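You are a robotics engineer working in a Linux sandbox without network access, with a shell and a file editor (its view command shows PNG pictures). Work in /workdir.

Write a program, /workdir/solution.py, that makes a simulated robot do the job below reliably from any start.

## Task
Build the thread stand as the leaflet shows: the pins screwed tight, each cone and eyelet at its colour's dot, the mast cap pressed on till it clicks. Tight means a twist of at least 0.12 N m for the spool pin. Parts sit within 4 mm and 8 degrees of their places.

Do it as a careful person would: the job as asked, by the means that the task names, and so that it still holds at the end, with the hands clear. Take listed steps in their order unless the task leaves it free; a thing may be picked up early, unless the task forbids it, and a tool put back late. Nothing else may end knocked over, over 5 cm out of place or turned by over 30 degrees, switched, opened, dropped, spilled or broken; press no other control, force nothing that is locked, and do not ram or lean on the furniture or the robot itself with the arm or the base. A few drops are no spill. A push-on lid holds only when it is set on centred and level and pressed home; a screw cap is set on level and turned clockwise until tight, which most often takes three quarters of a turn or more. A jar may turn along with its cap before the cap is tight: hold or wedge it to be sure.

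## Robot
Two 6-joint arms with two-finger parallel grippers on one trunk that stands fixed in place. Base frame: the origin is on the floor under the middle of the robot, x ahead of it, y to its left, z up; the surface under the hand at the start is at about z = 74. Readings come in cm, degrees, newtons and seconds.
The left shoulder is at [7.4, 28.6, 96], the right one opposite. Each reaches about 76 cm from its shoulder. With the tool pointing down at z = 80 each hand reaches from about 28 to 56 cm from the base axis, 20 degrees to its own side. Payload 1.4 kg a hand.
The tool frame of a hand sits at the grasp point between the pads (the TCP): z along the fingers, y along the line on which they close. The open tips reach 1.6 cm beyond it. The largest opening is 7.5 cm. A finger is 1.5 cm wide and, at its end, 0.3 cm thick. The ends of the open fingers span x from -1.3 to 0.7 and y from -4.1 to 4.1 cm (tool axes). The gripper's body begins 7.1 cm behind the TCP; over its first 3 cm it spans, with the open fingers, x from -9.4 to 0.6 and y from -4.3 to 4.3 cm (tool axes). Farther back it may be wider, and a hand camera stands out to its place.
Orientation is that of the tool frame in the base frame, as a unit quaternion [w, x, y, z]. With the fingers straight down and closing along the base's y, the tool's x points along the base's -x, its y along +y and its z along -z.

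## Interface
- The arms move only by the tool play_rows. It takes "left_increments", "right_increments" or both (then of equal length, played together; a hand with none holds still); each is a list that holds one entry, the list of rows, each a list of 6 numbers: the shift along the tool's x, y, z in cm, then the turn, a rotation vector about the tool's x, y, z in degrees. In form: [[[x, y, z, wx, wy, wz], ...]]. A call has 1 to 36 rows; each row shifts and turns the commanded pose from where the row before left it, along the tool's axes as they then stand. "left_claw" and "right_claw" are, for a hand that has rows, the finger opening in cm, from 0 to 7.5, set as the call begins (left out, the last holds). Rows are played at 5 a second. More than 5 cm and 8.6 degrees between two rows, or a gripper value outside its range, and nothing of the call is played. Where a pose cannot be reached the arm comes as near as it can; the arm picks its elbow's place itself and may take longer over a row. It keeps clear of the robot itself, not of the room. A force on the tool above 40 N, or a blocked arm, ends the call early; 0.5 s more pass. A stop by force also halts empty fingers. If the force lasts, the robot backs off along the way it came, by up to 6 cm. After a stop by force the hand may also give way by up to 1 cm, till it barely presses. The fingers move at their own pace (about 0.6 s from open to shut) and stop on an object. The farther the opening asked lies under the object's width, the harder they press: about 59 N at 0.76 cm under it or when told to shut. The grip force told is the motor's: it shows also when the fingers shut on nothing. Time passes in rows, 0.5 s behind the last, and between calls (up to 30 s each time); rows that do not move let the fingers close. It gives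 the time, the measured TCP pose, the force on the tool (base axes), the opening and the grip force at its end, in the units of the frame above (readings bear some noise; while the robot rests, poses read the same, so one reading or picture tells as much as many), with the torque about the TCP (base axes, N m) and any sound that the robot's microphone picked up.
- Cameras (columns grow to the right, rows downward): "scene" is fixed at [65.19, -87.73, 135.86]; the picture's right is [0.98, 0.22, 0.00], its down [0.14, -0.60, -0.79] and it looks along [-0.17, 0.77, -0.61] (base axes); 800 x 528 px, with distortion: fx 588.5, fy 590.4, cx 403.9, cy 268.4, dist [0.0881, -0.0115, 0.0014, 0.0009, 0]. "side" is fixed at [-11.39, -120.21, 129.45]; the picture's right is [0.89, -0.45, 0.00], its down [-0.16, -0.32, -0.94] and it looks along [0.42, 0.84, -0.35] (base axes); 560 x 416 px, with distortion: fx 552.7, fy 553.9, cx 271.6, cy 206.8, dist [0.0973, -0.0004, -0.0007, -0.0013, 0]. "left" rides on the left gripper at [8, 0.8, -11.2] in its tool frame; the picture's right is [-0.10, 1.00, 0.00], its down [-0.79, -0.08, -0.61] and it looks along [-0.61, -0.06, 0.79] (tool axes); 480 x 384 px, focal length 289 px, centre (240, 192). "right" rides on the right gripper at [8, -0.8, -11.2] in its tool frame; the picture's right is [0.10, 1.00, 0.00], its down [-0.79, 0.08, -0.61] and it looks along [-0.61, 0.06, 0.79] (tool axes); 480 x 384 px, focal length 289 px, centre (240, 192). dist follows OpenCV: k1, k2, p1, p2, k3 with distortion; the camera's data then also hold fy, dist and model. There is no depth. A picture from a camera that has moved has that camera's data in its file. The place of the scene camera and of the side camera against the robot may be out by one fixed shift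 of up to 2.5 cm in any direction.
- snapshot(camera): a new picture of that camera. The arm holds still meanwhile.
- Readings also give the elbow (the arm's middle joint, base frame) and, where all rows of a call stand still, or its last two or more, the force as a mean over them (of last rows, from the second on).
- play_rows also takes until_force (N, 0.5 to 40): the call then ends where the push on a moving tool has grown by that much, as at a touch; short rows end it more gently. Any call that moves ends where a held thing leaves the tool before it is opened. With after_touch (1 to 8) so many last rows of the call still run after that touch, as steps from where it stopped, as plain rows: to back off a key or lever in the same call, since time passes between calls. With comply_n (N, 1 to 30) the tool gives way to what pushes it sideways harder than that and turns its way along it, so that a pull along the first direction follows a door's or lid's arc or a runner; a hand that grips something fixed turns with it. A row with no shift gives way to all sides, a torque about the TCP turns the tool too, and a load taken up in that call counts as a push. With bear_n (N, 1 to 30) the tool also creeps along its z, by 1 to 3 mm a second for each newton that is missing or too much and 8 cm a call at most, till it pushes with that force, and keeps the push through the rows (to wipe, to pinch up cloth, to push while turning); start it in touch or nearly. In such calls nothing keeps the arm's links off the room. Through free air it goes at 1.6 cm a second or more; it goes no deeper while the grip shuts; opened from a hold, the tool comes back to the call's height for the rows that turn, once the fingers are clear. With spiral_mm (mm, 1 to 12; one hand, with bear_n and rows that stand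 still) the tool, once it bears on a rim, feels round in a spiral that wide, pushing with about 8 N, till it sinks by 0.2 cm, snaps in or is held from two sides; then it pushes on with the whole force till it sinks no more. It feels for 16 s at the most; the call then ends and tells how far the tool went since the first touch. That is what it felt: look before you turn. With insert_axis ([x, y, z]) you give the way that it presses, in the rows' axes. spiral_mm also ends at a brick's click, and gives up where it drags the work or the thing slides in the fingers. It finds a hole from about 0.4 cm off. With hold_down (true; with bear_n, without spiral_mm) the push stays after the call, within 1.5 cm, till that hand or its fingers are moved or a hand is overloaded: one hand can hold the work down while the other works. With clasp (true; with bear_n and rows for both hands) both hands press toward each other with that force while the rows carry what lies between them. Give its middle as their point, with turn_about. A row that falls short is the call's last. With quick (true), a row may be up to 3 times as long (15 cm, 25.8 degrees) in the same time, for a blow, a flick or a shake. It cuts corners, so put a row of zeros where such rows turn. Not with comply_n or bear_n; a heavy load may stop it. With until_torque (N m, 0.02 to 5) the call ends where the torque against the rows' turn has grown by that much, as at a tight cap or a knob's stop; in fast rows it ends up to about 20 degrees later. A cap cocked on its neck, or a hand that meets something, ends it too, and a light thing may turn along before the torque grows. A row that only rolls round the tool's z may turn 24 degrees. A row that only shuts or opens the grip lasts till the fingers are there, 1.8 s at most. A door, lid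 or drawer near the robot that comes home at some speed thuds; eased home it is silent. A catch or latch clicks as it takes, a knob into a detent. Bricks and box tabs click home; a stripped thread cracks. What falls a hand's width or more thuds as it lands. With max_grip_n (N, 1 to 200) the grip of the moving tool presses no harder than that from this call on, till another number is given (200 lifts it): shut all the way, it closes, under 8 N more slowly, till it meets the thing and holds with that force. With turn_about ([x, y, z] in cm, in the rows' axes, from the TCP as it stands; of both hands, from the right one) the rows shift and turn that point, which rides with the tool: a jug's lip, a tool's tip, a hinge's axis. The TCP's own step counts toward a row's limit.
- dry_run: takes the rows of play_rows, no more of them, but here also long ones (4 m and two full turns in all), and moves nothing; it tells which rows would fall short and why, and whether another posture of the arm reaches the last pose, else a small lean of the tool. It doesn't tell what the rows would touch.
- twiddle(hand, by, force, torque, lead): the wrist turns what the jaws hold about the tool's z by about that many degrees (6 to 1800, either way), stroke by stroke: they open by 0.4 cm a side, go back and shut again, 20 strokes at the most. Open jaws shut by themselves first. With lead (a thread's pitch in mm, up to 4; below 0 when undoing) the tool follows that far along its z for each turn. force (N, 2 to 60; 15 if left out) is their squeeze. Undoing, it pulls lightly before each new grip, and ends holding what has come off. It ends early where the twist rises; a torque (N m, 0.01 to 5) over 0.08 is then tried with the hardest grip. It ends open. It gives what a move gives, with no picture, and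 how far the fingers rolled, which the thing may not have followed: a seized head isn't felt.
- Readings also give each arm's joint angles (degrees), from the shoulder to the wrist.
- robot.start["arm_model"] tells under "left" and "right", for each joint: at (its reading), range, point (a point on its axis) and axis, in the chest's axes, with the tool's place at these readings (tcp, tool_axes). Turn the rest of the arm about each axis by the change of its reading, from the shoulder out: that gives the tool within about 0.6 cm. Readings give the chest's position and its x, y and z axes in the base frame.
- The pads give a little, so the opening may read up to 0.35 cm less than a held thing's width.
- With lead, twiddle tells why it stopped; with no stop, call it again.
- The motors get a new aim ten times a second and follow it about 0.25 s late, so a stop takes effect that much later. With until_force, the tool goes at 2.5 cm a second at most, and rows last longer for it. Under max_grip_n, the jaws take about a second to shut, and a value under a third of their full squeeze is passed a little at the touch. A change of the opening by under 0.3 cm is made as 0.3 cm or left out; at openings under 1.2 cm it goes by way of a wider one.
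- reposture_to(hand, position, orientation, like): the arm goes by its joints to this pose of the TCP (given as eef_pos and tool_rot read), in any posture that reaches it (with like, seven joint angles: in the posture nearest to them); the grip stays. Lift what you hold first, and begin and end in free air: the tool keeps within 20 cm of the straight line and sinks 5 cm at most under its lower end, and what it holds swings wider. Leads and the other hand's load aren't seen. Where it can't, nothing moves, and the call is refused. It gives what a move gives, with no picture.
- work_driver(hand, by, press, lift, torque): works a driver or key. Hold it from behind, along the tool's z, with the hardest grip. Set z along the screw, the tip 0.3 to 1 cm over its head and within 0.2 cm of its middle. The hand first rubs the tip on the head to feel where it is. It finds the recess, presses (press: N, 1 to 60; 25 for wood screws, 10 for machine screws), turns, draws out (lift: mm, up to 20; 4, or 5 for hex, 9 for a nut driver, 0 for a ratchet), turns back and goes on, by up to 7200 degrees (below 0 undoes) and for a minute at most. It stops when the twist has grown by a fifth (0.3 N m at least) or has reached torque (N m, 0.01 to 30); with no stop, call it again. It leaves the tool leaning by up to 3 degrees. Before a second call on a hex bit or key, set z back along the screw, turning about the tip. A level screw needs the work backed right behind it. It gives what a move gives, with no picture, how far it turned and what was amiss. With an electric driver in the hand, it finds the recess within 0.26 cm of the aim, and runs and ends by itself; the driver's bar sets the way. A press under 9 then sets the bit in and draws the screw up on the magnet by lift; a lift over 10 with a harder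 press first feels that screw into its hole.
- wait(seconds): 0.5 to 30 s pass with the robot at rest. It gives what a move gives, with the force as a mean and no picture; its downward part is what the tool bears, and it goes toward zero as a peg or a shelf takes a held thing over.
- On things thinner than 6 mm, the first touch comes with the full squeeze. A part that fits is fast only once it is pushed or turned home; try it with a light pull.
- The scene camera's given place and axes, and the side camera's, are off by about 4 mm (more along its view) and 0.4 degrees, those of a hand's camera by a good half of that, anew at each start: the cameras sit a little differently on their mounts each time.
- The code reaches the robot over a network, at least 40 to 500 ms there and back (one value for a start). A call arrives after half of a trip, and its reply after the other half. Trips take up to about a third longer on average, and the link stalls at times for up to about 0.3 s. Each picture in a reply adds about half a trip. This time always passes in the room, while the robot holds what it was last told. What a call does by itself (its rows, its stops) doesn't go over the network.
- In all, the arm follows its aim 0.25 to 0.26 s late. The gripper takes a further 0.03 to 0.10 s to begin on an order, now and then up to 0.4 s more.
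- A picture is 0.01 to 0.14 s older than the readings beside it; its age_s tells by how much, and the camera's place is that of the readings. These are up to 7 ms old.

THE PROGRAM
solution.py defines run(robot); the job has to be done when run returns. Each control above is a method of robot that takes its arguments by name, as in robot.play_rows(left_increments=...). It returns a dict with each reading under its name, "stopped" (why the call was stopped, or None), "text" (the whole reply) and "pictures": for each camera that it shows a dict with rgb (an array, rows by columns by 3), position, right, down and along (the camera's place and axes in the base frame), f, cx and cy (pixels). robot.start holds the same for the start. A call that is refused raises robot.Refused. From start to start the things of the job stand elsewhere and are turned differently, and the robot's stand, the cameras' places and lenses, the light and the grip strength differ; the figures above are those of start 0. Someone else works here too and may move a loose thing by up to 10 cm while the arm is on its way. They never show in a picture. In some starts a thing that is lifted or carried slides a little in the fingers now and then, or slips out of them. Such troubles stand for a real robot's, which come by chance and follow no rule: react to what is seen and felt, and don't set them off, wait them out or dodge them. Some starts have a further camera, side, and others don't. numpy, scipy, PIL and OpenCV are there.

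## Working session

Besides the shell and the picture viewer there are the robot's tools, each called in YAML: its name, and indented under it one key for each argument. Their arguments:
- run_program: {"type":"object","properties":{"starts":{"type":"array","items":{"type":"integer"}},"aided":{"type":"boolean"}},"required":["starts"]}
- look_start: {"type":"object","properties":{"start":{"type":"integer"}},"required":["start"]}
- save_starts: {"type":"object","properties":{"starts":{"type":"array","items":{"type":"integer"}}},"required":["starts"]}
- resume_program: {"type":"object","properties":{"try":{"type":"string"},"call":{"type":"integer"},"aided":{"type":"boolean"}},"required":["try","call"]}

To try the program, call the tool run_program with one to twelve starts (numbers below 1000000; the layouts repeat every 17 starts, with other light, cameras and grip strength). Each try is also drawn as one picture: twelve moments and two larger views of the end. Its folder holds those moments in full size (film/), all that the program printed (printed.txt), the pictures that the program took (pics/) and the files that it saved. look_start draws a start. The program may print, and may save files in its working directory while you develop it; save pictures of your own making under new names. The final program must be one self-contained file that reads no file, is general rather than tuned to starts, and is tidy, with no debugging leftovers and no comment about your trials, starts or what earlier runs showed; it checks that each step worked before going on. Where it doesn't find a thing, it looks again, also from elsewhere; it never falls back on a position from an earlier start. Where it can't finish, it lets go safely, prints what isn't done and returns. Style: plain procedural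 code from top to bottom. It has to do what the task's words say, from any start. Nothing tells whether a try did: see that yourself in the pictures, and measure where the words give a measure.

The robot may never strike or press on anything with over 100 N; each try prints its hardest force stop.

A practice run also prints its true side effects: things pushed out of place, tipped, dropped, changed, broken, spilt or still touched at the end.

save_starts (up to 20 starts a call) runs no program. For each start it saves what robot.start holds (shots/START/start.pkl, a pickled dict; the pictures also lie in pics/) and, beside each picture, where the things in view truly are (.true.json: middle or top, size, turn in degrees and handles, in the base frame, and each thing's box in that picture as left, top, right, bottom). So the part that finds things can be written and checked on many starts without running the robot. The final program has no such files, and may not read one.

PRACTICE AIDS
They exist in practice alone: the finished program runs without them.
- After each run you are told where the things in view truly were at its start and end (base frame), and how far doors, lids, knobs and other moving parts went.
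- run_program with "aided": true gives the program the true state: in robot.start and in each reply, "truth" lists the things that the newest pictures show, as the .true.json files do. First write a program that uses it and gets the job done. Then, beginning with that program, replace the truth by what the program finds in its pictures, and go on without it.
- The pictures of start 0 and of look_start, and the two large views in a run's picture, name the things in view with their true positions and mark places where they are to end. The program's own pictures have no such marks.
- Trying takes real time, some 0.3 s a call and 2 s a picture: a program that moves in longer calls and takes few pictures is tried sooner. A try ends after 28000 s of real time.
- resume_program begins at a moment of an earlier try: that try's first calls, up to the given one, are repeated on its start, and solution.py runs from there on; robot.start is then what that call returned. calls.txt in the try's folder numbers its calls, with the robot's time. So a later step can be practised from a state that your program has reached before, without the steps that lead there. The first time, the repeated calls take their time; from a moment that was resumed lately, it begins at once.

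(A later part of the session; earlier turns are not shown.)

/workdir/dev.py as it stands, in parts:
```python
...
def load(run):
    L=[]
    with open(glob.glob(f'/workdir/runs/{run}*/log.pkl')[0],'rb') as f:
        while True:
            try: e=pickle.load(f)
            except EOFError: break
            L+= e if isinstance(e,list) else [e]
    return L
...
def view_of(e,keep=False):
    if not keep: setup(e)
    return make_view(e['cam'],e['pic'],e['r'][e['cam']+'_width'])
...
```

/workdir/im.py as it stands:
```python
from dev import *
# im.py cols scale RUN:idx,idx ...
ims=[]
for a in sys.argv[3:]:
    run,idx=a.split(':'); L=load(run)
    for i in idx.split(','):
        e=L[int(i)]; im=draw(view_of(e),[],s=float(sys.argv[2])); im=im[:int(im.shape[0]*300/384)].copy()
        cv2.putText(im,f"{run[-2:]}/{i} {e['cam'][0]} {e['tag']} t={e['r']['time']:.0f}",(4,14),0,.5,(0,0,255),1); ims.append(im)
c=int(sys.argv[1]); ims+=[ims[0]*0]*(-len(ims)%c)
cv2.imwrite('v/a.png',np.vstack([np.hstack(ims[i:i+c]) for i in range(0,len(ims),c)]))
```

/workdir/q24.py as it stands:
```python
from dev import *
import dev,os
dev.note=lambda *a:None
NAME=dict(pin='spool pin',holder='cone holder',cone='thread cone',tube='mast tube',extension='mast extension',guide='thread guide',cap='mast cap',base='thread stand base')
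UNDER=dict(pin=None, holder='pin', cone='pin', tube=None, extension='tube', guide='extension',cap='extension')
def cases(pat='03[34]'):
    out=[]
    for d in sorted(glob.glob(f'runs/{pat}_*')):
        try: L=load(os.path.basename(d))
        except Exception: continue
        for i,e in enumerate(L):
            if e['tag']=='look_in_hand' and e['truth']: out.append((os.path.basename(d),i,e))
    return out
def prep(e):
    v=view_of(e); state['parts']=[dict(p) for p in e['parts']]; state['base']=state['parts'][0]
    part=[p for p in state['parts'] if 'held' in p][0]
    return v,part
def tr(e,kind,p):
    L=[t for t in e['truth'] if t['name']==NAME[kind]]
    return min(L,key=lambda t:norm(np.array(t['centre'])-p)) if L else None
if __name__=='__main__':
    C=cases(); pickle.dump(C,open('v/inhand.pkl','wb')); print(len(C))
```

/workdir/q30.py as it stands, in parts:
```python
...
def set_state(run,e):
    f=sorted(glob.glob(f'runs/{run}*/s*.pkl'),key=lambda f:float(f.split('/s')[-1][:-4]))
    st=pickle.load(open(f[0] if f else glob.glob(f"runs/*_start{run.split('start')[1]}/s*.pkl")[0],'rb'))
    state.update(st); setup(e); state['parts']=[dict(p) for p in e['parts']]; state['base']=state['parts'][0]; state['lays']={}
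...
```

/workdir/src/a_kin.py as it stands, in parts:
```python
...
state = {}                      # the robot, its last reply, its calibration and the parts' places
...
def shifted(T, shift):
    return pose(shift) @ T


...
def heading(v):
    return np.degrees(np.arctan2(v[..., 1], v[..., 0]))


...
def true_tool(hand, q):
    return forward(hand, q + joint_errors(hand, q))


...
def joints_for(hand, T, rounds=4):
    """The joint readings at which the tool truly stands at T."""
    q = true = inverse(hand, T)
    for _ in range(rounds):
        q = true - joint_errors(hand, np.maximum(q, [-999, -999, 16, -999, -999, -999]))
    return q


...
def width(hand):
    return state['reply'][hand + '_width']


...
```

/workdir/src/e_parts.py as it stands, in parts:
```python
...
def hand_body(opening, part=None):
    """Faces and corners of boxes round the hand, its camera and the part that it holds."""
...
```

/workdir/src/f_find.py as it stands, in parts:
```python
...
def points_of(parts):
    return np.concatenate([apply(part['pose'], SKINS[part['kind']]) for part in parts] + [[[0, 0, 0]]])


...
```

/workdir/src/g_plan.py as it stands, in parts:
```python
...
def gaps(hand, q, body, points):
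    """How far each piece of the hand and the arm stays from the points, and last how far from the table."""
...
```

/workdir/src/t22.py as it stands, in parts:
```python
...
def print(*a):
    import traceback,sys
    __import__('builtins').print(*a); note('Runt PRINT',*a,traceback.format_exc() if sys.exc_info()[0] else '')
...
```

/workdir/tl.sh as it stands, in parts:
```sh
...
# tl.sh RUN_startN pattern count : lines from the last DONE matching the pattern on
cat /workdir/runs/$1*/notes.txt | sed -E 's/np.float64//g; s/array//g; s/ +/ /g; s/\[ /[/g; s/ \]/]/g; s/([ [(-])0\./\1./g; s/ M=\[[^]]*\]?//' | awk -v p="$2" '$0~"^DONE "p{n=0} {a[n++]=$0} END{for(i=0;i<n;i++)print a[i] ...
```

run_program:
  starts: [101,102,103,104,105,106,107,108]

```text
start 101: the program ran to its end; ended at 1198 s after 568 calls; force stops 0; side effects: none; picture: runs/048_start101/film.png
truly, at the start (base frame, cm): thread stand base middle [45.5, -16.2, 76.2], turned -106.0 degrees; cone holder middle [48.7, 20.3, 76.2], turned 12.0 degrees; thread cone middle [66.2, -56.2, 79.5], turned 21.0 degrees; cone holder middle [62.3, 3.5, 76.2], turned 123.0 degrees; thread cone middle [49.3, -49.6, 79.5], turned -11.0 degrees; cone holder middle [49.8, 8.5, 76.2], turned 8.0 degrees; thread cone middle [61.3, -34.9, 79.5], turned -92.0 degrees; cone holder middle [40.4, 34.7, 76.2], turned 117.0 degrees; thread cone middle [42.2, -40.4, 79.5], turned 112.0 degrees; mast tube middle [33.6, -48.9, 81.0], turned -92.0 degrees; mast extension middle [33.5, -55.2, 81.1], turned -92.0 degrees; thread guide middle [25.9, -25.8, 74.7], turned -93.0 degrees; spool pin middle [28.5, -1.3, 74.7], turned 68.0 degrees; spool pin middle [31.7, 8.5, 74.7], turned -41.0 degrees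; spool pin middle [39.1, 14.9, 74.7], turned 53.0 degrees; spool pin middle [28.5, 17.9, 74.7], turned -23.0 degrees
truly, at the end (base frame, cm): thread stand base middle [45.4, -16.4, 76.2], turned -104.0 degrees; cone holder middle [48.7, 20.3, 76.2], turned 12.0 degrees; thread cone middle [66.2, -56.2, 79.5], turned 21.0 degrees; cone holder middle [62.3, 3.5, 76.2], turned 123.0 degrees; thread cone middle [49.3, -49.6, 79.5], turned -11.0 degrees; cone holder middle [49.8, 8.5, 76.2], turned 8.0 degrees; thread cone middle [61.3, -34.9, 79.5], turned -92.0 degrees; cone holder middle [40.4, 34.7, 76.2], turned 117.0 degrees; thread cone middle [42.0, -40.6, 79.5], turned 118.0 degrees; mast tube middle [33.6, -48.9, 81.0], turned -92.0 degrees; mast extension middle [33.5, -55.2, 81.1], turned -92.0 degrees; thread guide middle [25.9, -25.8, 74.7], turned -93.0 degrees; spool pin middle [45.6, -12.3, 79.6], turned 118.0 degrees; spool pin middle [47.6, -4.6, 79.6], turned -131.0 degrees; spool pin middle [40.2, -29.9, 79.6], turned -57.0 degrees; spool pin middle [43.6, -20.1, 79.6], turned 109.0 degrees
Held up: a stud is out of reach
Held up: a stud is out of reach
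Held up: a stud is out of reach
Not done: 1 x pin, 4 x holder, 4 x cone, 1 x tube, 1 x extension, 1 x guide, 1 x cap, a pin is not felt to be tight

start 102: the program ran to its end; ended at 1783 s after 1124 calls; force stops 0; side effects: none; picture: runs/048_start102/film.png
truly, at the start (base frame, cm): thread stand base middle [58.2, -10.9, 76.2], turned 71.0 degrees; cone holder middle [37.8, 31.8, 76.2], turned -94.0 degrees; thread cone middle [60.1, -53.2, 79.5], turned 54.0 degrees; cone holder middle [32.2, 10.8, 76.2], turned -100.0 degrees; thread cone middle [46.3, -50.6, 79.5], turned 136.0 degrees; cone holder middle [48.8, 24.2, 76.2], turned 138.0 degrees; thread cone middle [61.6, -34.1, 79.5], turned -16.0 degrees; cone holder middle [35.9, 0.9, 76.2], turned -5.0 degrees; thread cone middle [57.5, -42.8, 79.5], turned -113.0 degrees; mast tube middle [35.7, -39.7, 81.0], turned -91.0 degrees; mast extension middle [35.6, -46.1, 81.1], turned -91.0 degrees; thread guide middle [35.0, -18.6, 74.7], turned -98.0 degrees; spool pin middle [42.5, -7.6, 74.7], turned 118.0 degrees; spool pin middle [41.0, 14.3, 74.7], turned 31.0 degrees; spool pin middle [52.2, 12.7, 74.7], turned 92.0 degrees; spool pin middle [35.7, 22.8, 74.7], turned -118.0 degrees
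truly, at the end (base frame, cm): thread stand base middle [52.6, -12.2, 76.2], turned 77.0 degrees; cone holder middle [56.1, -0.6, 79.2], turned -122.0 degrees; thread cone middle [50.8, -23.9, 82.8], turned 88.0 degrees; cone holder middle [52.5, -16.2, 79.2], turned -143.0 degrees; thread cone middle [52.6, -16.2, 82.8], turned 155.0 degrees; cone holder middle [54.3, -8.4, 79.2], turned 94.0 degrees; thread cone middle [54.4, -8.4, 82.8], turned 14.0 degrees; cone holder middle [50.7, -24.0, 79.2], turned -48.0 degrees; thread cone middle [56.1, -0.5, 82.8], turned -52.0 degrees; mast tube middle [48.3, -11.2, 81.8], turned 77.0 degrees; mast extension middle [48.3, -11.2, 92.0], turned 77.0 degrees; thread guide middle [48.7, -11.3, 96.8], turned 77.0 degrees; spool pin middle [56.0, -0.6, 79.6], turned 86.0 degrees; spool pin middle [50.7, -24.0, 79.6], turned 138.0 degrees; spool pin middle [54.3, -8.4, 79.6], turned -4.0 degrees; spool pin middle [52.5, -16.2, 79.6], turned 104.0 degrees
The thread stand is built.

start 103: the program ran to its end; ended at 2177 s after 1209 calls; force stops 0; side effects: none; picture: runs/048_start103/film.png
truly, at the start (base frame, cm): thread stand base middle [58.3, -14.3, 76.2], turned 103.0 degrees; cone holder middle [50.9, 23.1, 76.2], turned 5.0 degrees; thread cone middle [57.3, -62.2, 79.5], turned 98.0 degrees; cone holder middle [32.5, -0.3, 76.2], turned 16.0 degrees; thread cone middle [41.9, -55.0, 79.5], turned -34.0 degrees; cone holder middle [43.1, 18.2, 76.2], turned 3.0 degrees; thread cone middle [58.8, -38.1, 79.5], turned -119.0 degrees; cone holder middle [71.9, 12.1, 76.2], turned 89.0 degrees; thread cone middle [49.4, -43.6, 79.5], turned -57.0 degrees; mast tube middle [39.1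, -36.1, 81.0], turned -106.0 degrees; mast extension middle [37.4, -42.3, 81.1], turned -106.0 degrees; thread guide middle [39.4, -15.5, 74.7], turned -90.0 degrees; spool pin middle [41.1, 4.2, 74.7], turned -113.0 degrees; spool pin middle [36.4, 9.5, 74.7], turned -52.0 degrees; spool pin middle [31.9, 15.4, 74.7], turned -20.0 degrees; spool pin middle [37.0, 29.3, 74.7], turned 168.0 degrees
truly, at the end (base frame, cm): thread stand base middle [57.1, -14.3, 76.2], turned 104.0 degrees; cone holder middle [56.9, -10.2, 79.2], turned -11.0 degrees; thread cone middle [60.7, -25.8, 82.8], turned 128.0 degrees; cone holder middle [60.7, -25.8, 79.2], turned -30.0 degrees; thread cone middle [58.8, -17.9, 82.8], turned 9.0 degrees; cone holder middle [58.8, -18.0, 79.2], turned -29.0 degrees; thread cone middle [56.9, -10.1, 82.8], turned -76.0 degrees; cone holder middle [55.1, -2.5, 79.2], turned 73.0 degrees; thread cone middle [55.2, -2.5, 82.8], turned -41.0 degrees; mast tube middle [52.8, -15.4, 81.8], turned -76.0 degrees; mast extension middle [52.8, -15.3, 92.0], turned -76.0 degrees; thread guide middle [53.2, -15.3, 96.8], turned 104.0 degrees; spool pin middle [56.9, -10.3, 79.6], turned 178.0 degrees; spool pin middle [60.7, -25.8, 79.6], turned -159.0 degrees; spool pin middle [58.8, -18.0, 79.6], turned 128.0 degrees; spool pin middle [55.1, -2.5, 79.6], turned 110.0 degrees
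The thread stand is built.

start 104: the program ran to its end; ended at 1821 s after 1120 calls; force stops 0; side effects: none; picture: runs/048_start104/film.png
truly, at the start (base frame, cm): thread stand base middle [54.5, -8.5, 76.2], turned -81.0 degrees; cone holder middle [37.6, 20.9, 76.2], turned -60.0 degrees; thread cone middle [56.2, -45.7, 79.5], turned -140.0 degrees; cone holder middle [49.5, 21.2, 76.2], turned 3.0 degrees; thread cone middle [38.7, -42.9, 79.5], turned -98.0 degrees; cone holder middle [29.8, 39.0, 76.2], turned -5.0 degrees; thread cone middle [70.0, -34.8, 79.5], turned -19.0 degrees; cone holder middle [61.3, 23.7, 76.2], turned -102.0 degrees; thread cone middle [51.9, -31.7, 79.5], turned -40.0 degrees; mast tube middle [28.2, -38.6, 81.0], turned -73.0 degrees; mast extension middle [30.1, -44.7, 81.1], turned -73.0 degrees; thread guide middle [35.3, -8.7, 74.7], turned 87.0 degrees; spool pin middle [29.0, 10.4, 74.7], turned -53.0 degrees; spool pin middle [27.6, 20.8, 74.7], turned -168.0 degrees; spool pin middle [31.3, 32.2, 74.7], turned -175.0 degrees; spool pin middle [47.5, 43.0, 74.7], turned -74.0 degrees
truly, at the end (base frame, cm): thread stand base middle [54.5, -8.7, 76.2], turned -80.0 degrees; cone holder middle [54.4, -12.7, 79.2], turned -96.0 degrees; thread cone middle [51.7, 3.0, 82.8], turned -70.0 degrees; cone holder middle [51.6, 3.0, 79.2], turned -18.0 degrees; thread cone middle [52.9, -4.9, 82.8], turned 32.0 degrees; cone holder middle [55.8, -20.6, 79.2], turned -107.0 degrees; thread cone middle [54.5, -12.7, 82.8], turned 4.0 degrees; cone holder middle [53.0, -4.8, 79.2], turned -122.0 degrees; thread cone middle [55.9, -20.6, 82.8], turned -27.0 degrees; mast tube middle [58.8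, -7.9, 81.8], turned -80.0 degrees; mast extension middle [58.8, -7.8, 92.0], turned -80.0 degrees; thread guide middle [58.4, -7.9, 96.8], turned -80.0 degrees; spool pin middle [53.0, -4.9, 79.6], turned 138.0 degrees; spool pin middle [55.8, -20.6, 79.6], turned 117.0 degrees; spool pin middle [54.4, -12.7, 79.6], turned 111.0 degrees; spool pin middle [51.6, 3.0, 79.6], turned -178.0 degrees
The thread stand is built.

start 105: the program ran to its end; ended at 2076 s after 1291 calls; force stops 0; side effects: none; picture: runs/048_start105/film.png
truly, at the start (base frame, cm): thread stand base middle [65.5, -3.3, 76.2], turned -81.0 degrees; cone holder middle [36.9, 10.1, 76.2], turned -92.0 degrees; thread cone middle [70.6, -26.2, 79.5], turned -93.0 degrees; cone holder middle [49.4, 42.5, 76.2], turned -157.0 degrees; thread cone middle [61.5, -44.5, 79.5], turned 35.0 degrees; cone holder middle [63.6, 22.2, 76.2], turned -21.0 degrees; thread cone middle [62.0, -27.0, 79.5], turned -86.0 degrees; cone holder middle [67.9, 41.0, 76.2], turned -46.0 degrees; thread cone middle [50.5, -17.4, 79.5], turned 61.0 degrees; mast tube middle [38.5, -24.7, 81.0], turned -80.0 degrees; mast extension middle [39.6, -31.0, 81.1], turned -80.0 degrees; thread guide middle [42.6, -1.0, 74.7], turned -90.0 degrees; spool pin middle [48.7, 11.8, 74.7], turned 137.0 degrees; spool pin middle [47.1, 20.1, 74.7], turned 37.0 degrees; spool pin middle [40.1, 21.3, 74.7], turned -77.0 degrees; spool pin middle [44.0, 33.1, 74.7], turned -45.0 degrees
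truly, at the end (base frame, cm): thread stand base middle [54.3, -11.3, 76.2], turned -81.0 degrees; cone holder middle [52.9, -7.4, 79.2], turned -114.0 degrees; thread cone middle [51.8, 0.6, 82.8], turned -55.0 degrees; cone holder middle [51.7, 0.5, 79.2], turned 152.0 degrees; thread cone middle [52.9, -7.5, 82.8], turned 73.0 degrees; cone holder middle [55.3, -23.3, 79.2], turned -87.0 degrees; thread cone middle [54.1, -15.5, 82.8], turned -81.0 degrees; cone holder middle [54.1, -15.4, 79.2], turned -113.0 degrees; thread cone middle [55.4, -23.3, 82.8], turned 84.0 degrees; mast tube middle [58.6, -10.6, 81.8], turned -81.0 degrees; mast extension middle [58.6, -10.6, 92.0], turned -81.0 degrees; thread guide middle [58.2, -10.7, 96.8], turned -82.0 degrees; spool pin middle [55.3, -23.3, 79.6], turned -134.0 degrees; spool pin middle [54.1, -15.3, 79.6], turned 120.0 degrees; spool pin middle [52.9, -7.4, 79.6], turned 134.0 degrees; spool pin middle [51.7, 0.5, 79.6], turned 176.0 degrees
The thread stand is built.

start 106: the program ran to its end; ended at 1731 s after 1044 calls; force stops 0; side effects: none; picture: runs/048_start106/film.png
truly, at the start (base frame, cm): thread stand base middle [52.1, 2.8, 76.2], turned -84.0 degrees; cone holder middle [53.5, 37.4, 76.2], turned 85.0 degrees; thread cone middle [65.6, -32.5, 79.5], turned 102.0 degrees; cone holder middle [37.8, 38.9, 76.2], turned -44.0 degrees; thread cone middle [44.5, -43.8, 79.5], turned -108.0 degrees; cone holder middle [57.2, 48.5, 76.2], turned -159.0 degrees; thread cone middle [61.5, -22.2, 79.5], turned -80.0 degrees; cone holder middle [63.3, 29.8, 76.2], turned 43.0 degrees; thread cone middle [52.6, -26.1, 79.5], turned 151.0 degrees; mast tube middle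 [35.9, -31.4, 81.0], turned -90.0 degrees; mast extension middle [35.8, -37.8, 81.1], turned -90.0 degrees; thread guide middle [37.3, -13.6, 74.7], turned 86.0 degrees; spool pin middle [37.6, 19.1, 74.7], turned -91.0 degrees; spool pin middle [28.7, 22.0, 74.7], turned -131.0 degrees; spool pin middle [44.1, 29.3, 74.7], turned 31.0 degrees; spool pin middle [46.1, 43.6, 74.7], turned -97.0 degrees
truly, at the end (base frame, cm): thread stand base middle [53.2, 2.6, 76.2], turned -80.0 degrees; cone holder middle [51.8, 6.4, 79.2], turned 48.0 degrees; thread cone middle [50.3, 14.2, 82.8], turned 122.0 degrees; cone holder middle [50.3, 14.3, 79.2], turned -84.0 degrees; thread cone middle [51.8, 6.3, 82.8], turned -54.0 degrees; cone holder middle [53.2, -1.5, 79.2], turned 150.0 degrees; thread cone middle [53.2, -1.5, 82.8], turned -71.0 degrees; cone holder middle [54.6, -9.3, 79.2], turned -9.0 degrees; thread cone middle [54.7, -9.3, 82.8], turned 175.0 degrees; mast tube middle [57.5, 3.3, 81.9], turned -80.0 degrees; mast extension middle [57.6, 3.3, 92.0], turned -80.0 degrees; thread guide middle [37.3, -13.6, 74.7], turned 86.0 degrees; spool pin middle [50.3, 14.2, 79.6], turned 130.0 degrees; spool pin middle [54.6, -9.4, 79.6], turned 128.0 degrees; spool pin middle [51.7, 6.4, 79.6], turned 138.0 degrees; mast cap middle [44.1, -45.0, 74.9], turned -81.0 degrees
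Held up: there is no room to work
Held up: there is no room to work
Held up: there is no room to work
Not done: 1 x guide, 1 x cap

start 107: the program ran to its end; ended at 1718 s after 1069 calls; force stops 0; side effects: none; picture: runs/048_start107/film.png
truly, at the start (base frame, cm): thread stand base middle [56.0, -3.0, 76.2], turned -87.0 degrees; cone holder middle [42.8, 34.5, 76.2], turned -78.0 degrees; thread cone middle [73.6, -44.8, 79.5], turned 18.0 degrees; cone holder middle [53.2, 25.4, 76.2], turned 106.0 degrees; thread cone middle [60.1, -38.3, 79.5], turned 73.0 degrees; cone holder middle [69.4, 6.7, 76.2], turned -133.0 degrees; thread cone middle [61.0, -27.9, 79.5], turned 44.0 degrees; cone holder middle [67.5, 42.2, 76.2], turned -126.0 degrees; thread cone middle [48.0, -29.1, 79.5], turned 53.0 degrees; mast tube middle [37.6, -30.5, 81.0], turned -94.0 degrees; mast extension middle [37.2, -36.9, 81.1], turned -94.0 degrees; thread guide middle [39.8, -4.0, 74.7], turned -67.0 degrees; spool pin middle [40.6, 14.8, 74.7], turned 119.0 degrees; spool pin middle [44.1, 26.2, 78.0], turned -53.0 degrees; spool pin middle [38.3, 24.2, 74.7], turned 35.0 degrees; spool pin middle [51.2, 43.7, 74.7], turned 138.0 degrees
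truly, at the end (base frame, cm): thread stand base middle [52.2, -4.7, 76.2], turned -86.0 degrees; cone holder middle [50.5, 7.3, 79.2], turned -106.0 degrees; thread cone middle [50.5, 7.3, 82.8], turned 51.0 degrees; cone holder middle [51.1, -0.7, 79.2], turned 66.0 degrees; thread cone middle [51.1, -0.7, 82.8], turned 122.0 degrees; cone holder middle [52.2, -16.8, 79.2], turned -129.0 degrees; thread cone middle [34.4, -9.2, 76.4], turned -21.0 degrees; cone holder middle [51.6, -8.7, 79.2], turned 179.0 degrees; thread cone middle [52.1, -16.8, 82.8], turned 88.0 degrees; mast tube middle [56.6, -4.4, 81.8], turned -86.0 degrees; mast extension middle [56.6, -4.4, 92.0], turned -86.0 degrees; thread guide middle [56.2, -4.4, 96.8], turned -86.0 degrees; spool pin middle [51.6, -8.7, 79.6], turned -173.0 degrees; spool pin middle [51.1, -0.8, 79.6], turned -53.0 degrees; spool pin middle [52.2, -16.7, 79.6], turned 121.0 degrees; spool pin middle [50.6, 7.2, 79.6], turned 150.0 degrees
The thread stand is built.

start 108: the program ran to its end; ended at 2075 s after 1113 calls; force stops 0; side effects: none; picture: runs/048_start108/film.png
truly, at the start (base frame, cm): thread stand base middle [59.7, -6.9, 76.2], turned -91.0 degrees; cone holder middle [78.5, 24.8, 76.2], turned 115.0 degrees; thread cone middle [59.1, -29.2, 79.5], turned -6.0 degrees; cone holder middle [45.0, 6.8, 76.2], turned 82.0 degrees; thread cone middle [53.3, -47.2, 79.5], turned -7.0 degrees; cone holder middle [55.9, 37.8, 76.2], turned -115.0 degrees; thread cone middle [69.5, -32.5, 79.5], turned -94.0 degrees; cone holder middle [43.7, 44.1, 76.2], turned -53.0 degrees; thread cone middle [51.5, -30.0, 79.5], turned -175.0 degrees; mast tube middle [42.2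, -32.5, 81.0], turned -80.0 degrees; mast extension middle [43.3, -38.8, 81.1], turned -80.0 degrees; thread guide middle [40.1, -11.7, 74.7], turned -75.0 degrees; spool pin middle [55.3, 18.2, 74.7], turned -6.0 degrees; spool pin middle [48.1, 25.1, 74.7], turned -90.0 degrees; spool pin middle [38.5, 20.5, 74.7], turned -19.0 degrees; spool pin middle [36.0, 29.9, 74.7], turned -87.0 degrees
truly, at the end (base frame, cm): thread stand base middle [54.2, -7.7, 76.2], turned -90.0 degrees; cone holder middle [53.5, -19.7, 79.2], turned 68.0 degrees; thread cone middle [53.6, 4.3, 82.8], turned 23.0 degrees; cone holder middle [53.5, -11.7, 79.2], turned 85.0 degrees; thread cone middle [54.3, -1.6, 84.6], turned 36.0 degrees; cone holder middle [53.4, -3.8, 79.2], turned 179.0 degrees; thread cone middle [53.6, -11.8, 82.8], turned -95.0 degrees; cone holder middle [53.5, 4.3, 79.2], turned -98.0 degrees; thread cone middle [53.6, -19.7, 82.8], turned -149.0 degrees; mast tube middle [58.6, -7.7, 81.8], turned -90.0 degrees; mast extension middle [58.6, -7.8, 92.0], turned -90.0 degrees; thread guide middle [58.2, -7.8, 96.8], turned -90.0 degrees; spool pin middle [53.4, -11.7, 79.6], turned 130.0 degrees; spool pin middle [53.4, -3.7, 79.6], turned 179.0 degrees; spool pin middle [53.4, -19.7, 79.6], turned -179.0 degrees; spool pin middle [53.5, 4.3, 79.6], turned -118.0 degrees
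The thread stand is built.
```

```bash
cd /workdir; grep -n "DONE" runs/048_start107/notes.txt | cut -c1-50 | sed -n 9,14p; for s in 107 108; do echo == $s; awk '/^DONE holder/{n++} n>=4' runs/048_start$s/notes.txt | awk '/^DONE tube/{exit} {print}' | sed -E 's/np.float64//g; s/array//g; s/ +/ /g; s/\[ /[/g; s/ \]/]/g; s/([ [(-])0\./\1./g; s/ M=\[[^]]*\]?//' | awk '/^ \[[0-9]+ /{split($0,w," "); printf "%s ", w[1] "]"; next} {print}' | cut -c1-170 | head -48; done
```

```text
156:DONE holder t=1319.6 real=1425 None
168:DONE cone t=1360.9 real=1462 None
177:DONE cone t=1395.0 real=1490 None
186:DONE cone t=1430.3 real=1528 None
198:DONE cone t=1474.8 real=1572 None
211:DONE tube t=1519.1 real=1632 None
== 107
DONE holder t=1319.6 real=1425 None
move .54 True [60. -38. 80.] [51. -1. 77.] 45
[81] take cone right 2 [.11 .15 -.01 -. -.] .62
 down [-.06 .19 .09] F=[-1 0 3] w=6.2 g=0
[82]  held [-.03 .05 -.05 .44 .44 -.5] .86
 target [-.13 .4 .] .83 [-.13 .4 .] .00
[83]  held [-. .01 . .05 .04 -.05] .87
 target [-.12 .54 .01] .80 [-.12 .54 .01] .00
 sits [-.3 -.26 .09 .45] .77 [-.01 .08 -.02] .83
DONE cone t=1360.9 real=1462 None
move .66 True [48. -29. 80.] [52. -17. 77.] 45
[86] take cone right 2 [.13 .16 -.02 -. .] .65
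 down [-.02 .1 .19] F=[0 0 2] w=6.17 g=0
[87]  held [.03 .03 .07 .18 .42 -.11] .85
 target [-.13 .31 .03] .83 [-.13 .31 .03] .00
 sits [-.14 -.16 .08 -.06] .80 [-.01 -.01 -.05] .87
DONE cone t=1395.0 real=1490 None
move 1.27 True [61. -28. 79.] [52. -9. 77.] 45
[90] take cone right 2 [-.09 .14 .05 -. -.] .62
 down [.03 -.11 .06] F=[-1 1 2] w=6.17 g=0
[91]  held [-.05 .03 .07 .09 .04 -.07] .84
 target [-.32 .37 .03] .89 [-.32 .37 .03] .00
 sits [-.35 -.25 .07 .24] .81 [-. . -.06] .92
DONE cone t=1430.3 real=1528 None
move 3.13 True [74. -45. 80.] [51. 7. 77.] 65
[94] take cone right 2 [.04 .17 .12 -. -.] .55
 down [-.04 .15 .04] F=[1 -2 2] w=6.2 g=0
[95]  held [-.13 .04 . .15 .33 -.26] .92
 target [-.52 .54 .02] .86 [-.52 .54 .02] .00
[96]  held [-. . -. .02 .03 -.01] .91
 target [-.38 .53 .01] .88 [-.38 .53 .01] .00
 sits [-.21 -.24 .04 -.17] .75 [-.01 .06 .02] .98
DONE cone t=1474.8 real=1572 None
move 9.59 True [38. -31. 81.] [57. -5. 76.] 35
[99] take tube right 2 [-.06 -.19 -.08 -. -.] .48
 down [-.09 -.05 .14] F=[0 0 2] w=4.2 g=0
[100]  held [-.12 .01 .03 -.19 -1.47 .13] .92
 target [-.33 .11 .01] .82 [-.34 .11 .] .78
 BLOCKED 1.90 [.34 .02 2.59] 2.84 F=[-3 -2 8] M
[101]  held [.01 -. -.04 .04 2.28 -.04] .91
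 target [-.29 .28 .03] .74 [-.33 .29 .02] .64
 sits [-.43 -.3 .07 .17] .68 [.01 -.03 -.] .90
== 108
DONE holder t=1723.7 real=1740 None
move .44 True [53. -47. 79.] [54. -4. 77.] 45
[81] take cone right 2 [.08 -.05 -.03 -. -.] .64
 down [.03 -.08 .15] F=[-1 0 3] w=6.19 g=0
[82]  held [.02 .02 .13 -.02 .6 .04] .79
 target [-.02 .04 -.01] .87 [-.02 .04 -.01] .00
 sits [-.04 -.14 .02 .37] .83 [.06 -.01 .02] .84
DONE cone t=1771.1 real=1786 None
move 1.06 True [70. -32. 79.] [54. -12. 77.] 45
[85] take cone right 2 [.03 -.16 .01 -. .] .64
 down [. .03 .09] F=[0 0 1] w=6.16 g=0
[86]  held [-.07 .02 .02 .02 .12 -.01] .89
 target [.08 -.01 .04] .79 [.08 -.01 .04] .00
 sits [-.12 -.16 .05 .54] .81 [.05 -.01 .05] .87
DONE cone t=1812.7 real=1828 None
move 1.20 True [52. -30. 79.] [53. -20. 77.] 45
[89] take cone right 2 [.09 .12 -.08 -. .] .67
 down [.04 -.05 .12] F=[0 -1 3] w=6.21 g=0
[90]  held [-.05 .04 .04 .05 .23 -.03] .83
 target [-.02 .04 .01] .87 [-.02 .04 .01] .00
 sits [.05 -.08 .02 .3] .80 [.03 .04 -.01] .82
DONE cone t=1854.1 real=1870 None
move 2.13 True [59. -29. 79.] [54. 4. 77.] 45
[93] take cone right 2 [.11 .21 -.04 -. .] .64
 down [.01 .02 .04] F=[1 0 2] w=6.23 g=0
[94]  held [-.04 .03 .04 .07 .12 -.07] .91
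 target [-.12 .1 .03] .92 [-.12 .1 .03] .00
 sits [-.01 -.04 .01 .44] .80 [.06 . .] .96
DONE cone t=1893.0 real=1907 None
move 9.47 True [42. -32. 81.] [59. -8. 76.] 35
[97] take tube right 2 [.18 -.01 -.09 . -.] .48
 down [-.01 -.06 -.02] F=[-1 0 3] w=4.14 g=0
[98]  held [-.01 .02 .04 -.31 -.61 .18] .95
 target [.04 -.12 -.01] .97 [.04 -.12 -.01] .00
 sits [-.18 -.08 -.01 .6] .81 [. -. -.] .82
```

```bash
cd /workdir && for s in 107 108; do echo == $s; awk '/^DONE cone/{n++} n>=4' runs/048_start$s/notes.txt | grep -v "press\|target\|held" | sed -E 's/np.float64//g; s/array//g; s/ +/ /g; s/\[ /[/g; s/ \]/]/g; s/([ [(-])0\./\1./g; s/ M=\[[^]]*\]?//' | awk '/^ \[[0-9]+ /{split($0,w," "); printf "%s ", w[1] "]"; next} {print}' | cut -c1-130 | head -32; done; python3 im.py 4 .8 048_start107:92,96,97,101,102,105,107,110 048_start108:83,87,91,95,99,103,107,110
```

```text
== 107
DONE cone t=1474.8 real=1572 None
move 9.59 True [38. -31. 81.] [57. -5. 76.] 35
[99] take tube right 2 [-.06 -.19 -.08 -. -.] .48
 down [-.09 -.05 .14] F=[0 0 2] w=4.2 g=0
[100]  BLOCKED 1.90 [.34 .02 2.59] 2.84 F=[-3 -2 8] M
[101]  sits [-.43 -.3 .07 .17] .68 [.01 -.03 -.] .90
DONE tube t=1519.1 real=1632 None
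move 3.49 True [37. -37. 81.] [57. -5. 86.] 45
[104] take extension right 2 [.01 .12 -.07 . .] .58
 down [-.01 -.03 -.] F=[0 1 2] w=4.22 g=0
[105]  sits [-.4 -.52 .08 .32] .76 [.02 -.04 -.02] .98
stand [([-.22, -.17, .07, .6, .08, .13], .71), ([-.31, -.2, .03, .31, -.29, -.22], .75)]
DONE extension t=1576.7 real=1698 None
move 10.36 False [53. -45. 75.] [53. -45. 74.] 20
[109] take guide right 1 [.13 .28 .06 . -.41] .61
 down [.06 .09 -.03] F=[0 1 2] w=3.6 g=0
[110]  set [.04 -.14 .07] F=[-9 4 2] w=1.73 g=41
move 4.43 True [53. -45. 75.] [57. -4. 96.] 45
[111] take guide right 1 [.01 .19 . -. .04] .61
 down [.07 .11 .05] F=[1 0 3] w=4.62 g=0
[112]  sits [-.11 -.27 -.04 .11] .75 [.04 -.01 -.05] .87
DONE guide t=1632.5 real=1764 None
move 5.42 True [40. -25. 75.] [57. -4. 98.] 45
[114] take cap right 1 [-.06 -.01 -.02 . -.] .75
 down [.12 .09 .03] F=[-1 0 3] w=3.62 g=0
[115]  BLOCKED -.10 [.71 .12 .83] 1.07 F=[4 2 4]
[116]  BLOCKED -.10 [.64 .23 .81] 1.02 F=[4 2 4]
[117]  BLOCKED -.10 [.65 .37 .78] 1.05 F=[1 0 3]
[118]  BLOCKED -.10 [.87 .31 .75] .98 F=[-1 1 5] M
[119]  !! 1703.00 {'heard': 'snap'}
 sits [-.11 -.17 .05 .14] .80 [.01 -.02 -.] 1.00
DONE cap t=1711.7 real=1933 None
== 108
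DONE cone t=1893.0 real=1907 None
move 9.47 True [42. -32. 81.] [59. -8. 76.] 35
[97] take tube right 2 [.18 -.01 -.09 . -.] .48
 down [-.01 -.06 -.02] F=[-1 0 3] w=4.14 g=0
[98]  sits [-.18 -.08 -.01 .6] .81 [. -. -.] .82
DONE tube t=1935.4 real=1953 None
move 3.48 True [43. -39. 81.] [59. -7. 86.] 45
[101] take extension right 2 [.12 .26 -.08 . .] .58
 down [-.02 -.01 -.07] F=[1 0 2] w=4.16 g=0
[102]  sits [.09 .02 -.03 -.07] .72 [-.01 .01 -.05] .98
DONE extension t=1979.1 real=1998 None
move 4.15 True [40. -12. 75.] [59. -7. 96.] 45
[104] take guide right 1 [-.04 .03 -.04 . -.04] .63
 down [.11 -.01 .11] F=[-3 -1 3] w=4.58 g=0
[105]  sits [.05 .02 -.06 -.07] .68 [-.07 -.02 .02] .84
DONE guide t=2017.4 real=2043 None
move 5.28 True [58. -40. 75.] [59. -7. 98.] 40
[107] take cap right 1 [-.07 .01 . -. .] .76
 down [-.15 -.02 .02] F=[0 0 1] w=3.61 g=0
[108]  !! 2058.90 {'heard': 'snap'}
 sits [.09 -.02 -.02 -.19] .70 [-. .01 .01] 1.00
DONE cap t=2067.5 real=2142 None
Runt PRINT The thread stand is built. Traceback (most recent call last):
  File "/workdir/im.py", line 7, in <module>
    e=L[int(i)]; im=draw(view_of(e),[],s=float(sys.argv[2])); im=im[:int(im.shape[0]*300/384)].copy()
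      ~^^^^^^^^
IndexError: list index out of range
```

```bash
cd /workdir && python3 im.py 4 .9 048_start107:92,96,97,99,101,102,105,106 048_start108:83,87,91,95,98,99,102,103
```

```text
(no output)
```

View /workdir/v/a.png

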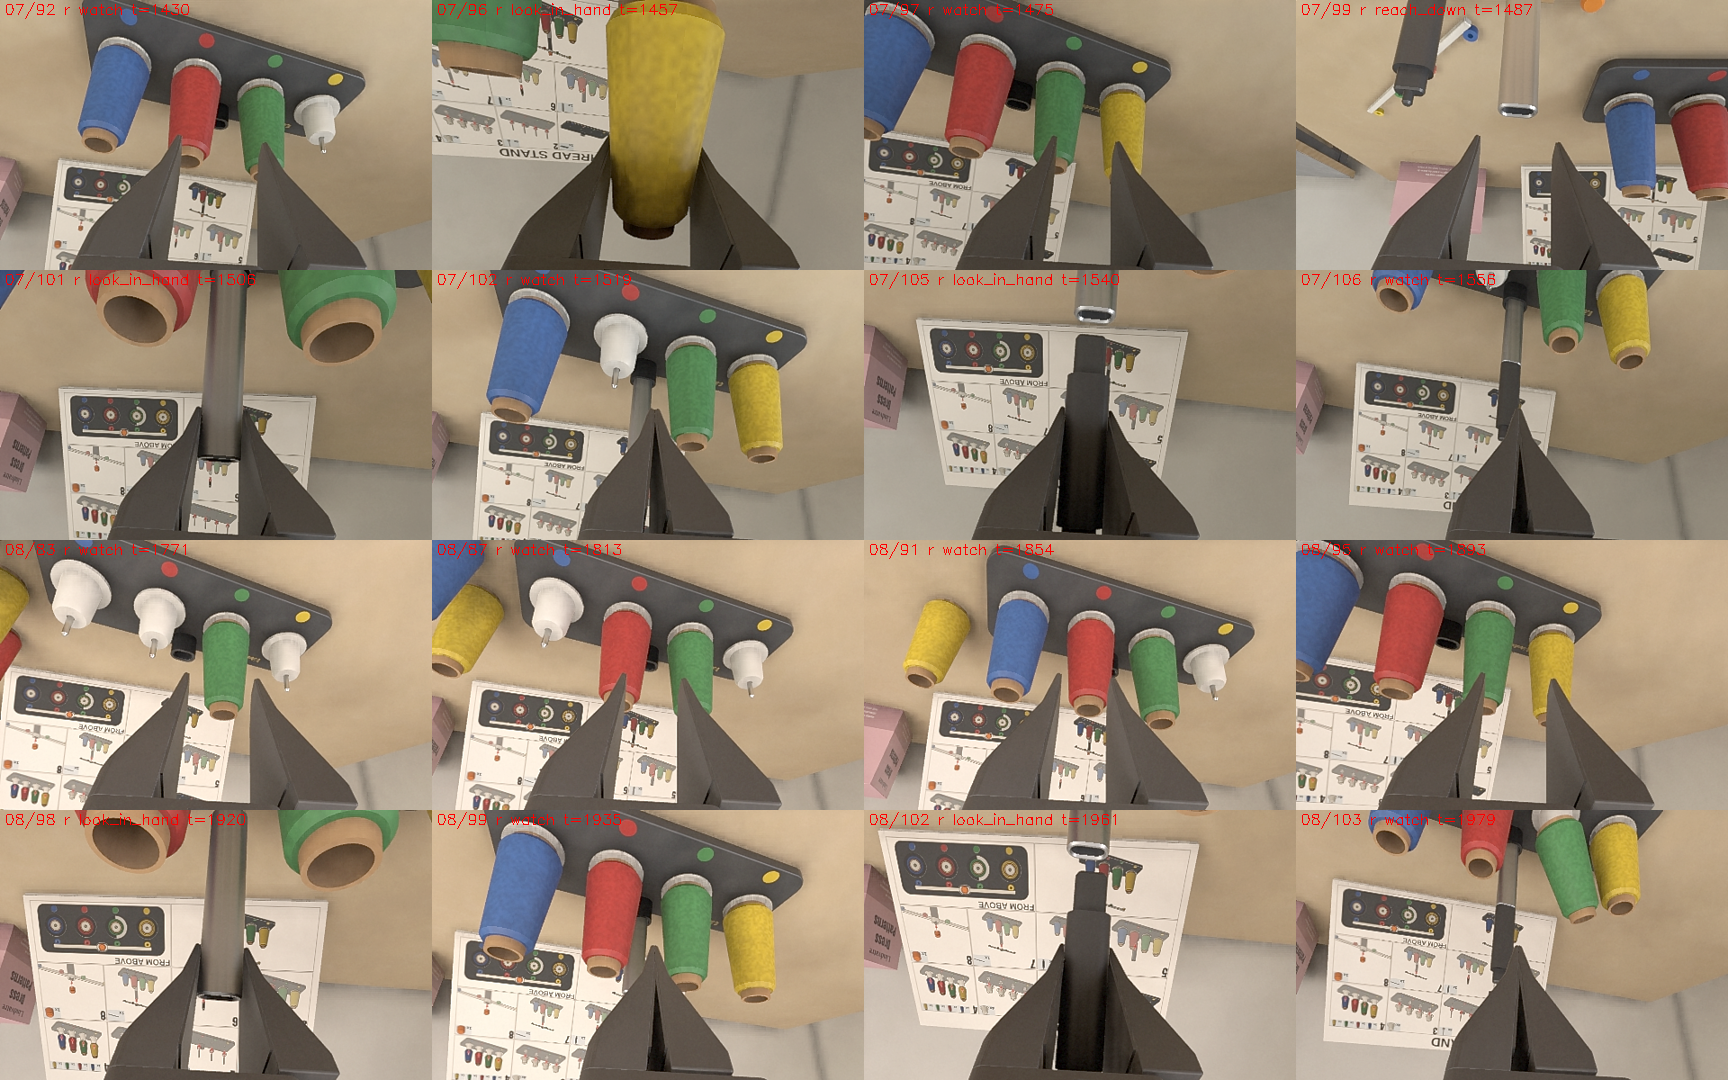

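```bash
cd /workdir && head -3 runs/048_start107/calls.txt | cut -c1-200; awk '{for(i=1;i<=NF;i++) if($i ~ /^15(0[5-9]|1[0-9])\.[0-9]/){print; break}}' runs/048_start107/calls.txt | cut -c1-200 | head -20; ls runs/048_start107/film; cat > q32.py <<'E'
from q30 import *
for run,i,kind,drop in(('048_start107',101,'tube',4),('048_start108',98,'tube',4),('048_start108',102,'extension',3.6)):
    L=load(run); e=L[i]; set_state(run,e); v=view_of(e,True); h=e['cam']; T=true_tool(h,v['q'])
    print(run,kind,'tool',T[:3,3].round(1),'tilt',np.degrees(np.arccos(-T[2,2])).round(),'head',heading(T[:3,2]).round())
    for p in state['parts']:
        if p['kind']=='cone':
            print('  ',p['colour'],gaps(h,joints_for(h,shifted(T,-drop*Z)),hand_body(width(h) if 0 else 3.8),points_of([p])[:-1]).round(1))
E
python3 q32.py
```

```text
1 1.2 s play_rows
2 1.3 s snapshot
3 1.5 s snapshot
926 1505.6 s play_rows
927 1505.7 s snapshot
928 1508.2 s play_rows
929 1509.0 s play_rows
930 1509.8 s play_rows
931 1511.2 s play_rows
932 1513.1 s play_rows
933 1513.9 s play_rows
934 1514.9 s play_rows
935 1516.3 s play_rows
936 1517.7 s play_rows
937 1519.1 s play_rows
938 1519.2 s snapshot
00_0s.png
01_38s.png
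02_96s.png
03_182s.png
04_285s.png
05_396s.png
06_614s.png
07_844s.png
08_1042s.png
09_1221s.png
10_1502s.png
11_1718s.png
048_start107 tube tool [56.1 -4.6 90.7] tilt 33.0 head 3.0
   blue [ 5.5 11.4 11.  11.2  6.   6.2  7.1  7.   8.7  8.1 13.8 16.9 18.9 20.2 22.7 11.9]
   green [ 2.4  1.8  1.1  1.2  3.7  3.5  3.6  5.4  6.8  6.3 10.4 12.8 17.4 20.2 24.2 11.9]
   red [ 2.4  3.9  3.8  3.8  1.7  1.   1.2  5.5  6.9  6.4 10.5 13.4 16.9 19.  22.4 11.9]
   yellow [ 5.2  5.7  6.   6.8 11.1 10.7 11.   6.7  8.6  8.1 13.5 14.9 20.2 23.7 27.9 11.9]
048_start108 tube tool [58.3 -7.8 91. ] tilt 35.0 head 0.0
   green [ 2.4  1.9  1.4  1.5  4.   3.8  3.8  5.4  6.8  6.3 10.7 13.1 17.5 20.6 24.7 12.2]
   blue [ 5.3 11.2 10.8 11.1  5.8  5.9  6.8  6.8  8.4  7.8 13.7 16.9 18.7 20.2 22.9 12.2]
   yellow [ 5.4  5.9  6.2  7.  11.3 10.9 11.1  6.9  8.7  8.2 13.9 15.3 20.5 24.2 28.5 12.2]
   red [ 2.4  3.8  3.7  3.7  1.8  1.4  1.5  5.4  6.8  6.3 10.6 13.6 16.9 19.2 22.8 12.2]
048_start108 extension tool [58.4 -7.4 94.8] tilt 45.0 head 1.0
   green [ 4.7  4.4  3.9  3.9  4.7  4.5  4.5  7.6  9.   8.5 13.7 16.5 20.4 24.1 28.6 16.4]
   blue [ 5.6 11.3 11.  11.2  6.1  6.9  7.3  7.9  9.5  9.  16.4 19.7 21.4 23.5 26.8 16.4]
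   yellow [ 5.6  6.1  7.1  7.4 11.3 11.  11.2  7.9  9.7  9.2 16.5 18.3 23.3 27.4 32.1 16.4]
   red [ 4.7  4.6  4.6  4.6  4.4  3.9  3.9  7.5  8.9  8.4 13.7 16.9 19.7 22.8 26.8 16.4]
```

```bash
cd /workdir && grep -c spot runs/048_start10[1-8]/notes.txt | tr '\n' ' '; echo; grep -v "^  File\|^    [a-z~^_]\|Traceback\|^ *[~^]" runs/048_start101/notes.txt | sed -E 's/np.float64//g; s/array//g; s/ +/ /g; s/\[ /[/g; s/ \]/]/g; s/([ [(-])0\./\1./g; s/ M=\[[^]]*\]?//' | awk '/^ felt/{n=length($0); print substr($0,1,40) " ... " substr($0,n-85); next} /^ \[[0-9]+ /{split($0,w," "); printf "%s ", w[1] "]"; next} {print}' | cut -c1-170 | awk 'NR>1' | head -90
```

```text
runs/048_start101/notes.txt:2 runs/048_start102/notes.txt:0 runs/048_start103/notes.txt:0 runs/048_start104/notes.txt:0 runs/048_start105/notes.txt:8 runs/048_start106/notes.txt:3 runs/048_start107/notes.txt:1 runs/048_start108/notes.txt:0 
MAPPED 18 158.60
stroke right 10.00 150 35 -80
move 16.51 False [31. 9. 75.] [30. 9. 74.] 66
[34] take pin right 1 [-.04 .02 .27 1.05 -.13] .77
 down [-.02 .09 .1] F=[2 0 4] w=2.42 g=0
[35]  held [.08 -.03 .05 .09 -.4 .25] .71
 set [.03 .04 .04] F=[-2 -2 3] w=0.49 g=36
move 3.65 True [30. 9. 78.] [48. -4. 76.] 10
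[36] take pin right 1 [.48 .16 -. -. -.] .45
 down [-.03 . .11] F=[0 1 2] w=3.99 g=0
[37]  held [-.11 .02 -.02 -.06 .1 -.02] .97
 target [.01 .06 .02] .92 [.01 .06 .02] .91
 on [.01 . .45] F=[2 1 7] w=2.1 g=33
 turn [.01 -. .43] F=[-8 -6 6] w=2.1 g=33
 pull [-.01 -.04 1.04] F=[-7 -5 -13] w=2.1 g=33
 felt 2070.00 [.13 -.15 .] [8, 6, 11, 8, ...  9, 11, 4, 6, 6, 9, 4, 6, 8, 8, 6, 5, 7, 8, 7, 6, 5, 1, 28, 36] F=[-7 -5 0] w=2.1 g=33
 sits [.04 .07 -.01 -.09] .88 [.01 -.01 .05] .59
DONE pin t=412.5 real=582 None
stroke right 10.00 145 25 -85
move 15.10 False [28. -1. 75.] [35. -4. 74.] 66
[39] take pin left 1 [-.67 . .11 4.19 -.51] .73
 down [-.11 .01 -.06] F=[-4 5 8] w=2.38 g=0
[40]  held [.13 . .07 -.12 1.17 .26] .73
 set [.02 -.05 -.05] F=[0 1 6] w=0.49 g=36
move 3.46 True [35. -4. 78.] [46. -12. 76.] 10
[41] take pin right 1 [.68 -.01 -. -. .] .41
 down [.01 .02 .11] F=[-1 0 2] w=3.99 g=0
[42]  held [-.08 .01 -.01 .09 .24 -.03] .92
 target [.07 .04 -.03] .79 [.08 .04 -.04] .83
 on [-.05 -.01 .55] F=[3 0 7] w=2.06 g=34
 turn [-.01 -.02 .54] F=[-4 -2 4] w=2.06 g=34
 pull [-.25 -.12 1.03] F=[-3 -1 -20] w=2.06 g=34
 felt 2127.50 [-.24 -.16 .] [4, 8, 9, 8, ...  3, 3, 8, 6, -1, 5, 5, 8, 12, 7, 0, 7, 6, 7, 5, 26, 26, 27, 29] F=[-2 0 0] w=2.06 g=35
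 sits [-. -.2 .01 .95] .87 [.01 -.01 .06] .71
DONE pin t=684.9 real=855 None
stroke right 10.00 135 20 -95
move 25.20 False [28. 18. 75.] [32. 22. 75.] 97
[44] take pin left 1 [.72 -.01 . -8.42 1.03] .67
 down [.07 -.05 -.12] F=[0 0 2] w=2.42 g=0
 !! 707.80 {'stopped': 'stopped in row 11 (left hand): the held thing left the tool; the commanded pose is now the measured one', 'stopped in row 11 (left hand)': 'the he
DROPPED pin [31.43 21.97 79.] F=[1 -1 0] w=0.0 g=0
spot pin [([30.0, 15.1, 74.8], -.1, .72), ([30.0, 15.3, 74.8], -.1, .32), ([30.3, 16.9, 74.8], -.1, .15)]
move 13.57 False [30. 15. 75.] [35. . 74.] 66
[47] take pin left 1 [.09 . .15 -1.63 .2] .75
 down [-.02 .08 -.04] F=[-2 3 5] w=2.42 g=0
[48]  held [-.14 .01 .08 -.05 -1.16 -.07] .71
 set [-.09 .14 -.11] F=[-2 2 3] w=0.49 g=35
move 3.49 True [35. . 78.] [43. -20. 76.] 10
[49] take pin right 1 [-.2 -.04 -.01 -. -.] .48
 down [-.04 -.07 -.] F=[0 -1 2] w=3.99 g=0
[50]  held [-.07 .01 -.03 .14 -.22 -.04] .65
 target [.03 .01 .04] .64 [.05 -. .02] .72
 on [-.03 -.09 .45] F=[-2 0 10] w=2.06 g=34
 turn [-.04 -.01 .46] F=[-2 -2 8] w=2.06 g=34
 pull [-.03 -.06 .99] F=[11 3 -24] w=2.06 g=34
 felt 2115.50 [-.05 -.15 .] [4, 6, 7, 1, ... 7, 10, 5, 5, 11, 4, 8, 6, 8, 6, 5, 7, 6, 8, 12, 9, 8, 35, 20, 27] F=[2 1 1] w=2.1 g=36
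 sits [.05 -.03 .06 -.3] .84 [.01 -.01 .05] .65
DONE pin t=978.4 real=1119 None
stroke right 10.00 120 5 -110
move 25.48 False [39. 16. 75.] [32. 15. 75.] 137
[52] take pin right 1 [-.97 -.02 -.24 6.5 -.8] .68
 down [.03 -.05 -.16] F=[-1 -2 5] w=2.42 g=0
[53]  held [.12 -.02 -.01 .05 -.29 -.02] .95
 set [-.05 .08 .06] F=[0 0 1] w=0.49 g=35
move 13.91 False [35. 18. 75.] [35. . 74.] 66
[54] take pin left 1 [-.06 1.97 .47 . .78] .47
move 13.84 False [34. 19. 75.] [35. . 74.] 66
[55] take pin left 1 [. .83 .06 . 1.07] .66
 down [-.04 -. -.04] F=[-4 0 3] w=2.42 g=0
[56]  held [-.03 .01 .11 -.09 -.03 .01] .82
 set [-.16 .05 -.09] F=[-1 2 3] w=0.49 g=36
move 3.68 True [35. . 78.] [41. -27. 76.] 10
[57] take pin right 1 [-.06 -.1 -. -. .] .46
 down [.01 .03 -.] F=[0 0 1] w=3.99 g=0
[58]  held [-.06 .01 -.02 .18 .16 -.05] .89
 target [-.11 -.05 .09] .81 [-.12 -.05 .09] .87
 on [.04 .02 .39] F=[-2 0 12] w=2.06 g=34
 turn [.06 .06 .37] F=[-2 -1 8] w=2.06 g=34
 pull [.07 -.02 1.17] F=[0 0 -18] w=2.06 g=35
[59]  held [.34 .02 . .86 -12.37 -.05] .66
 target [-. . .] .32 [-.03 -.11 -.01] .11
[60]  held [-. .01 .01 .03 .21 .02] .31
 target [-. . .] .29 [-.02 .01 .] .10
[61]  held [-.01 .02 .01 -.26 .48 .02] .30
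 target [-. . .] .28 [.01 .03 .01] .10
 on [-.04 .01 .87] F=[4 -3 3] w=2.06 g=34
 turn [.05 -. .88] F=[6 -3 -4] w=2.06 g=34
 pull [-.78 .21 2.07] F=[2 3 -20] w=2.06 g=34
[62]  held [.8 .05 -1.2 -.47 -23.6 .02] .61
 target [-. . .] .30 [-.1 -.17 .01] .38
```

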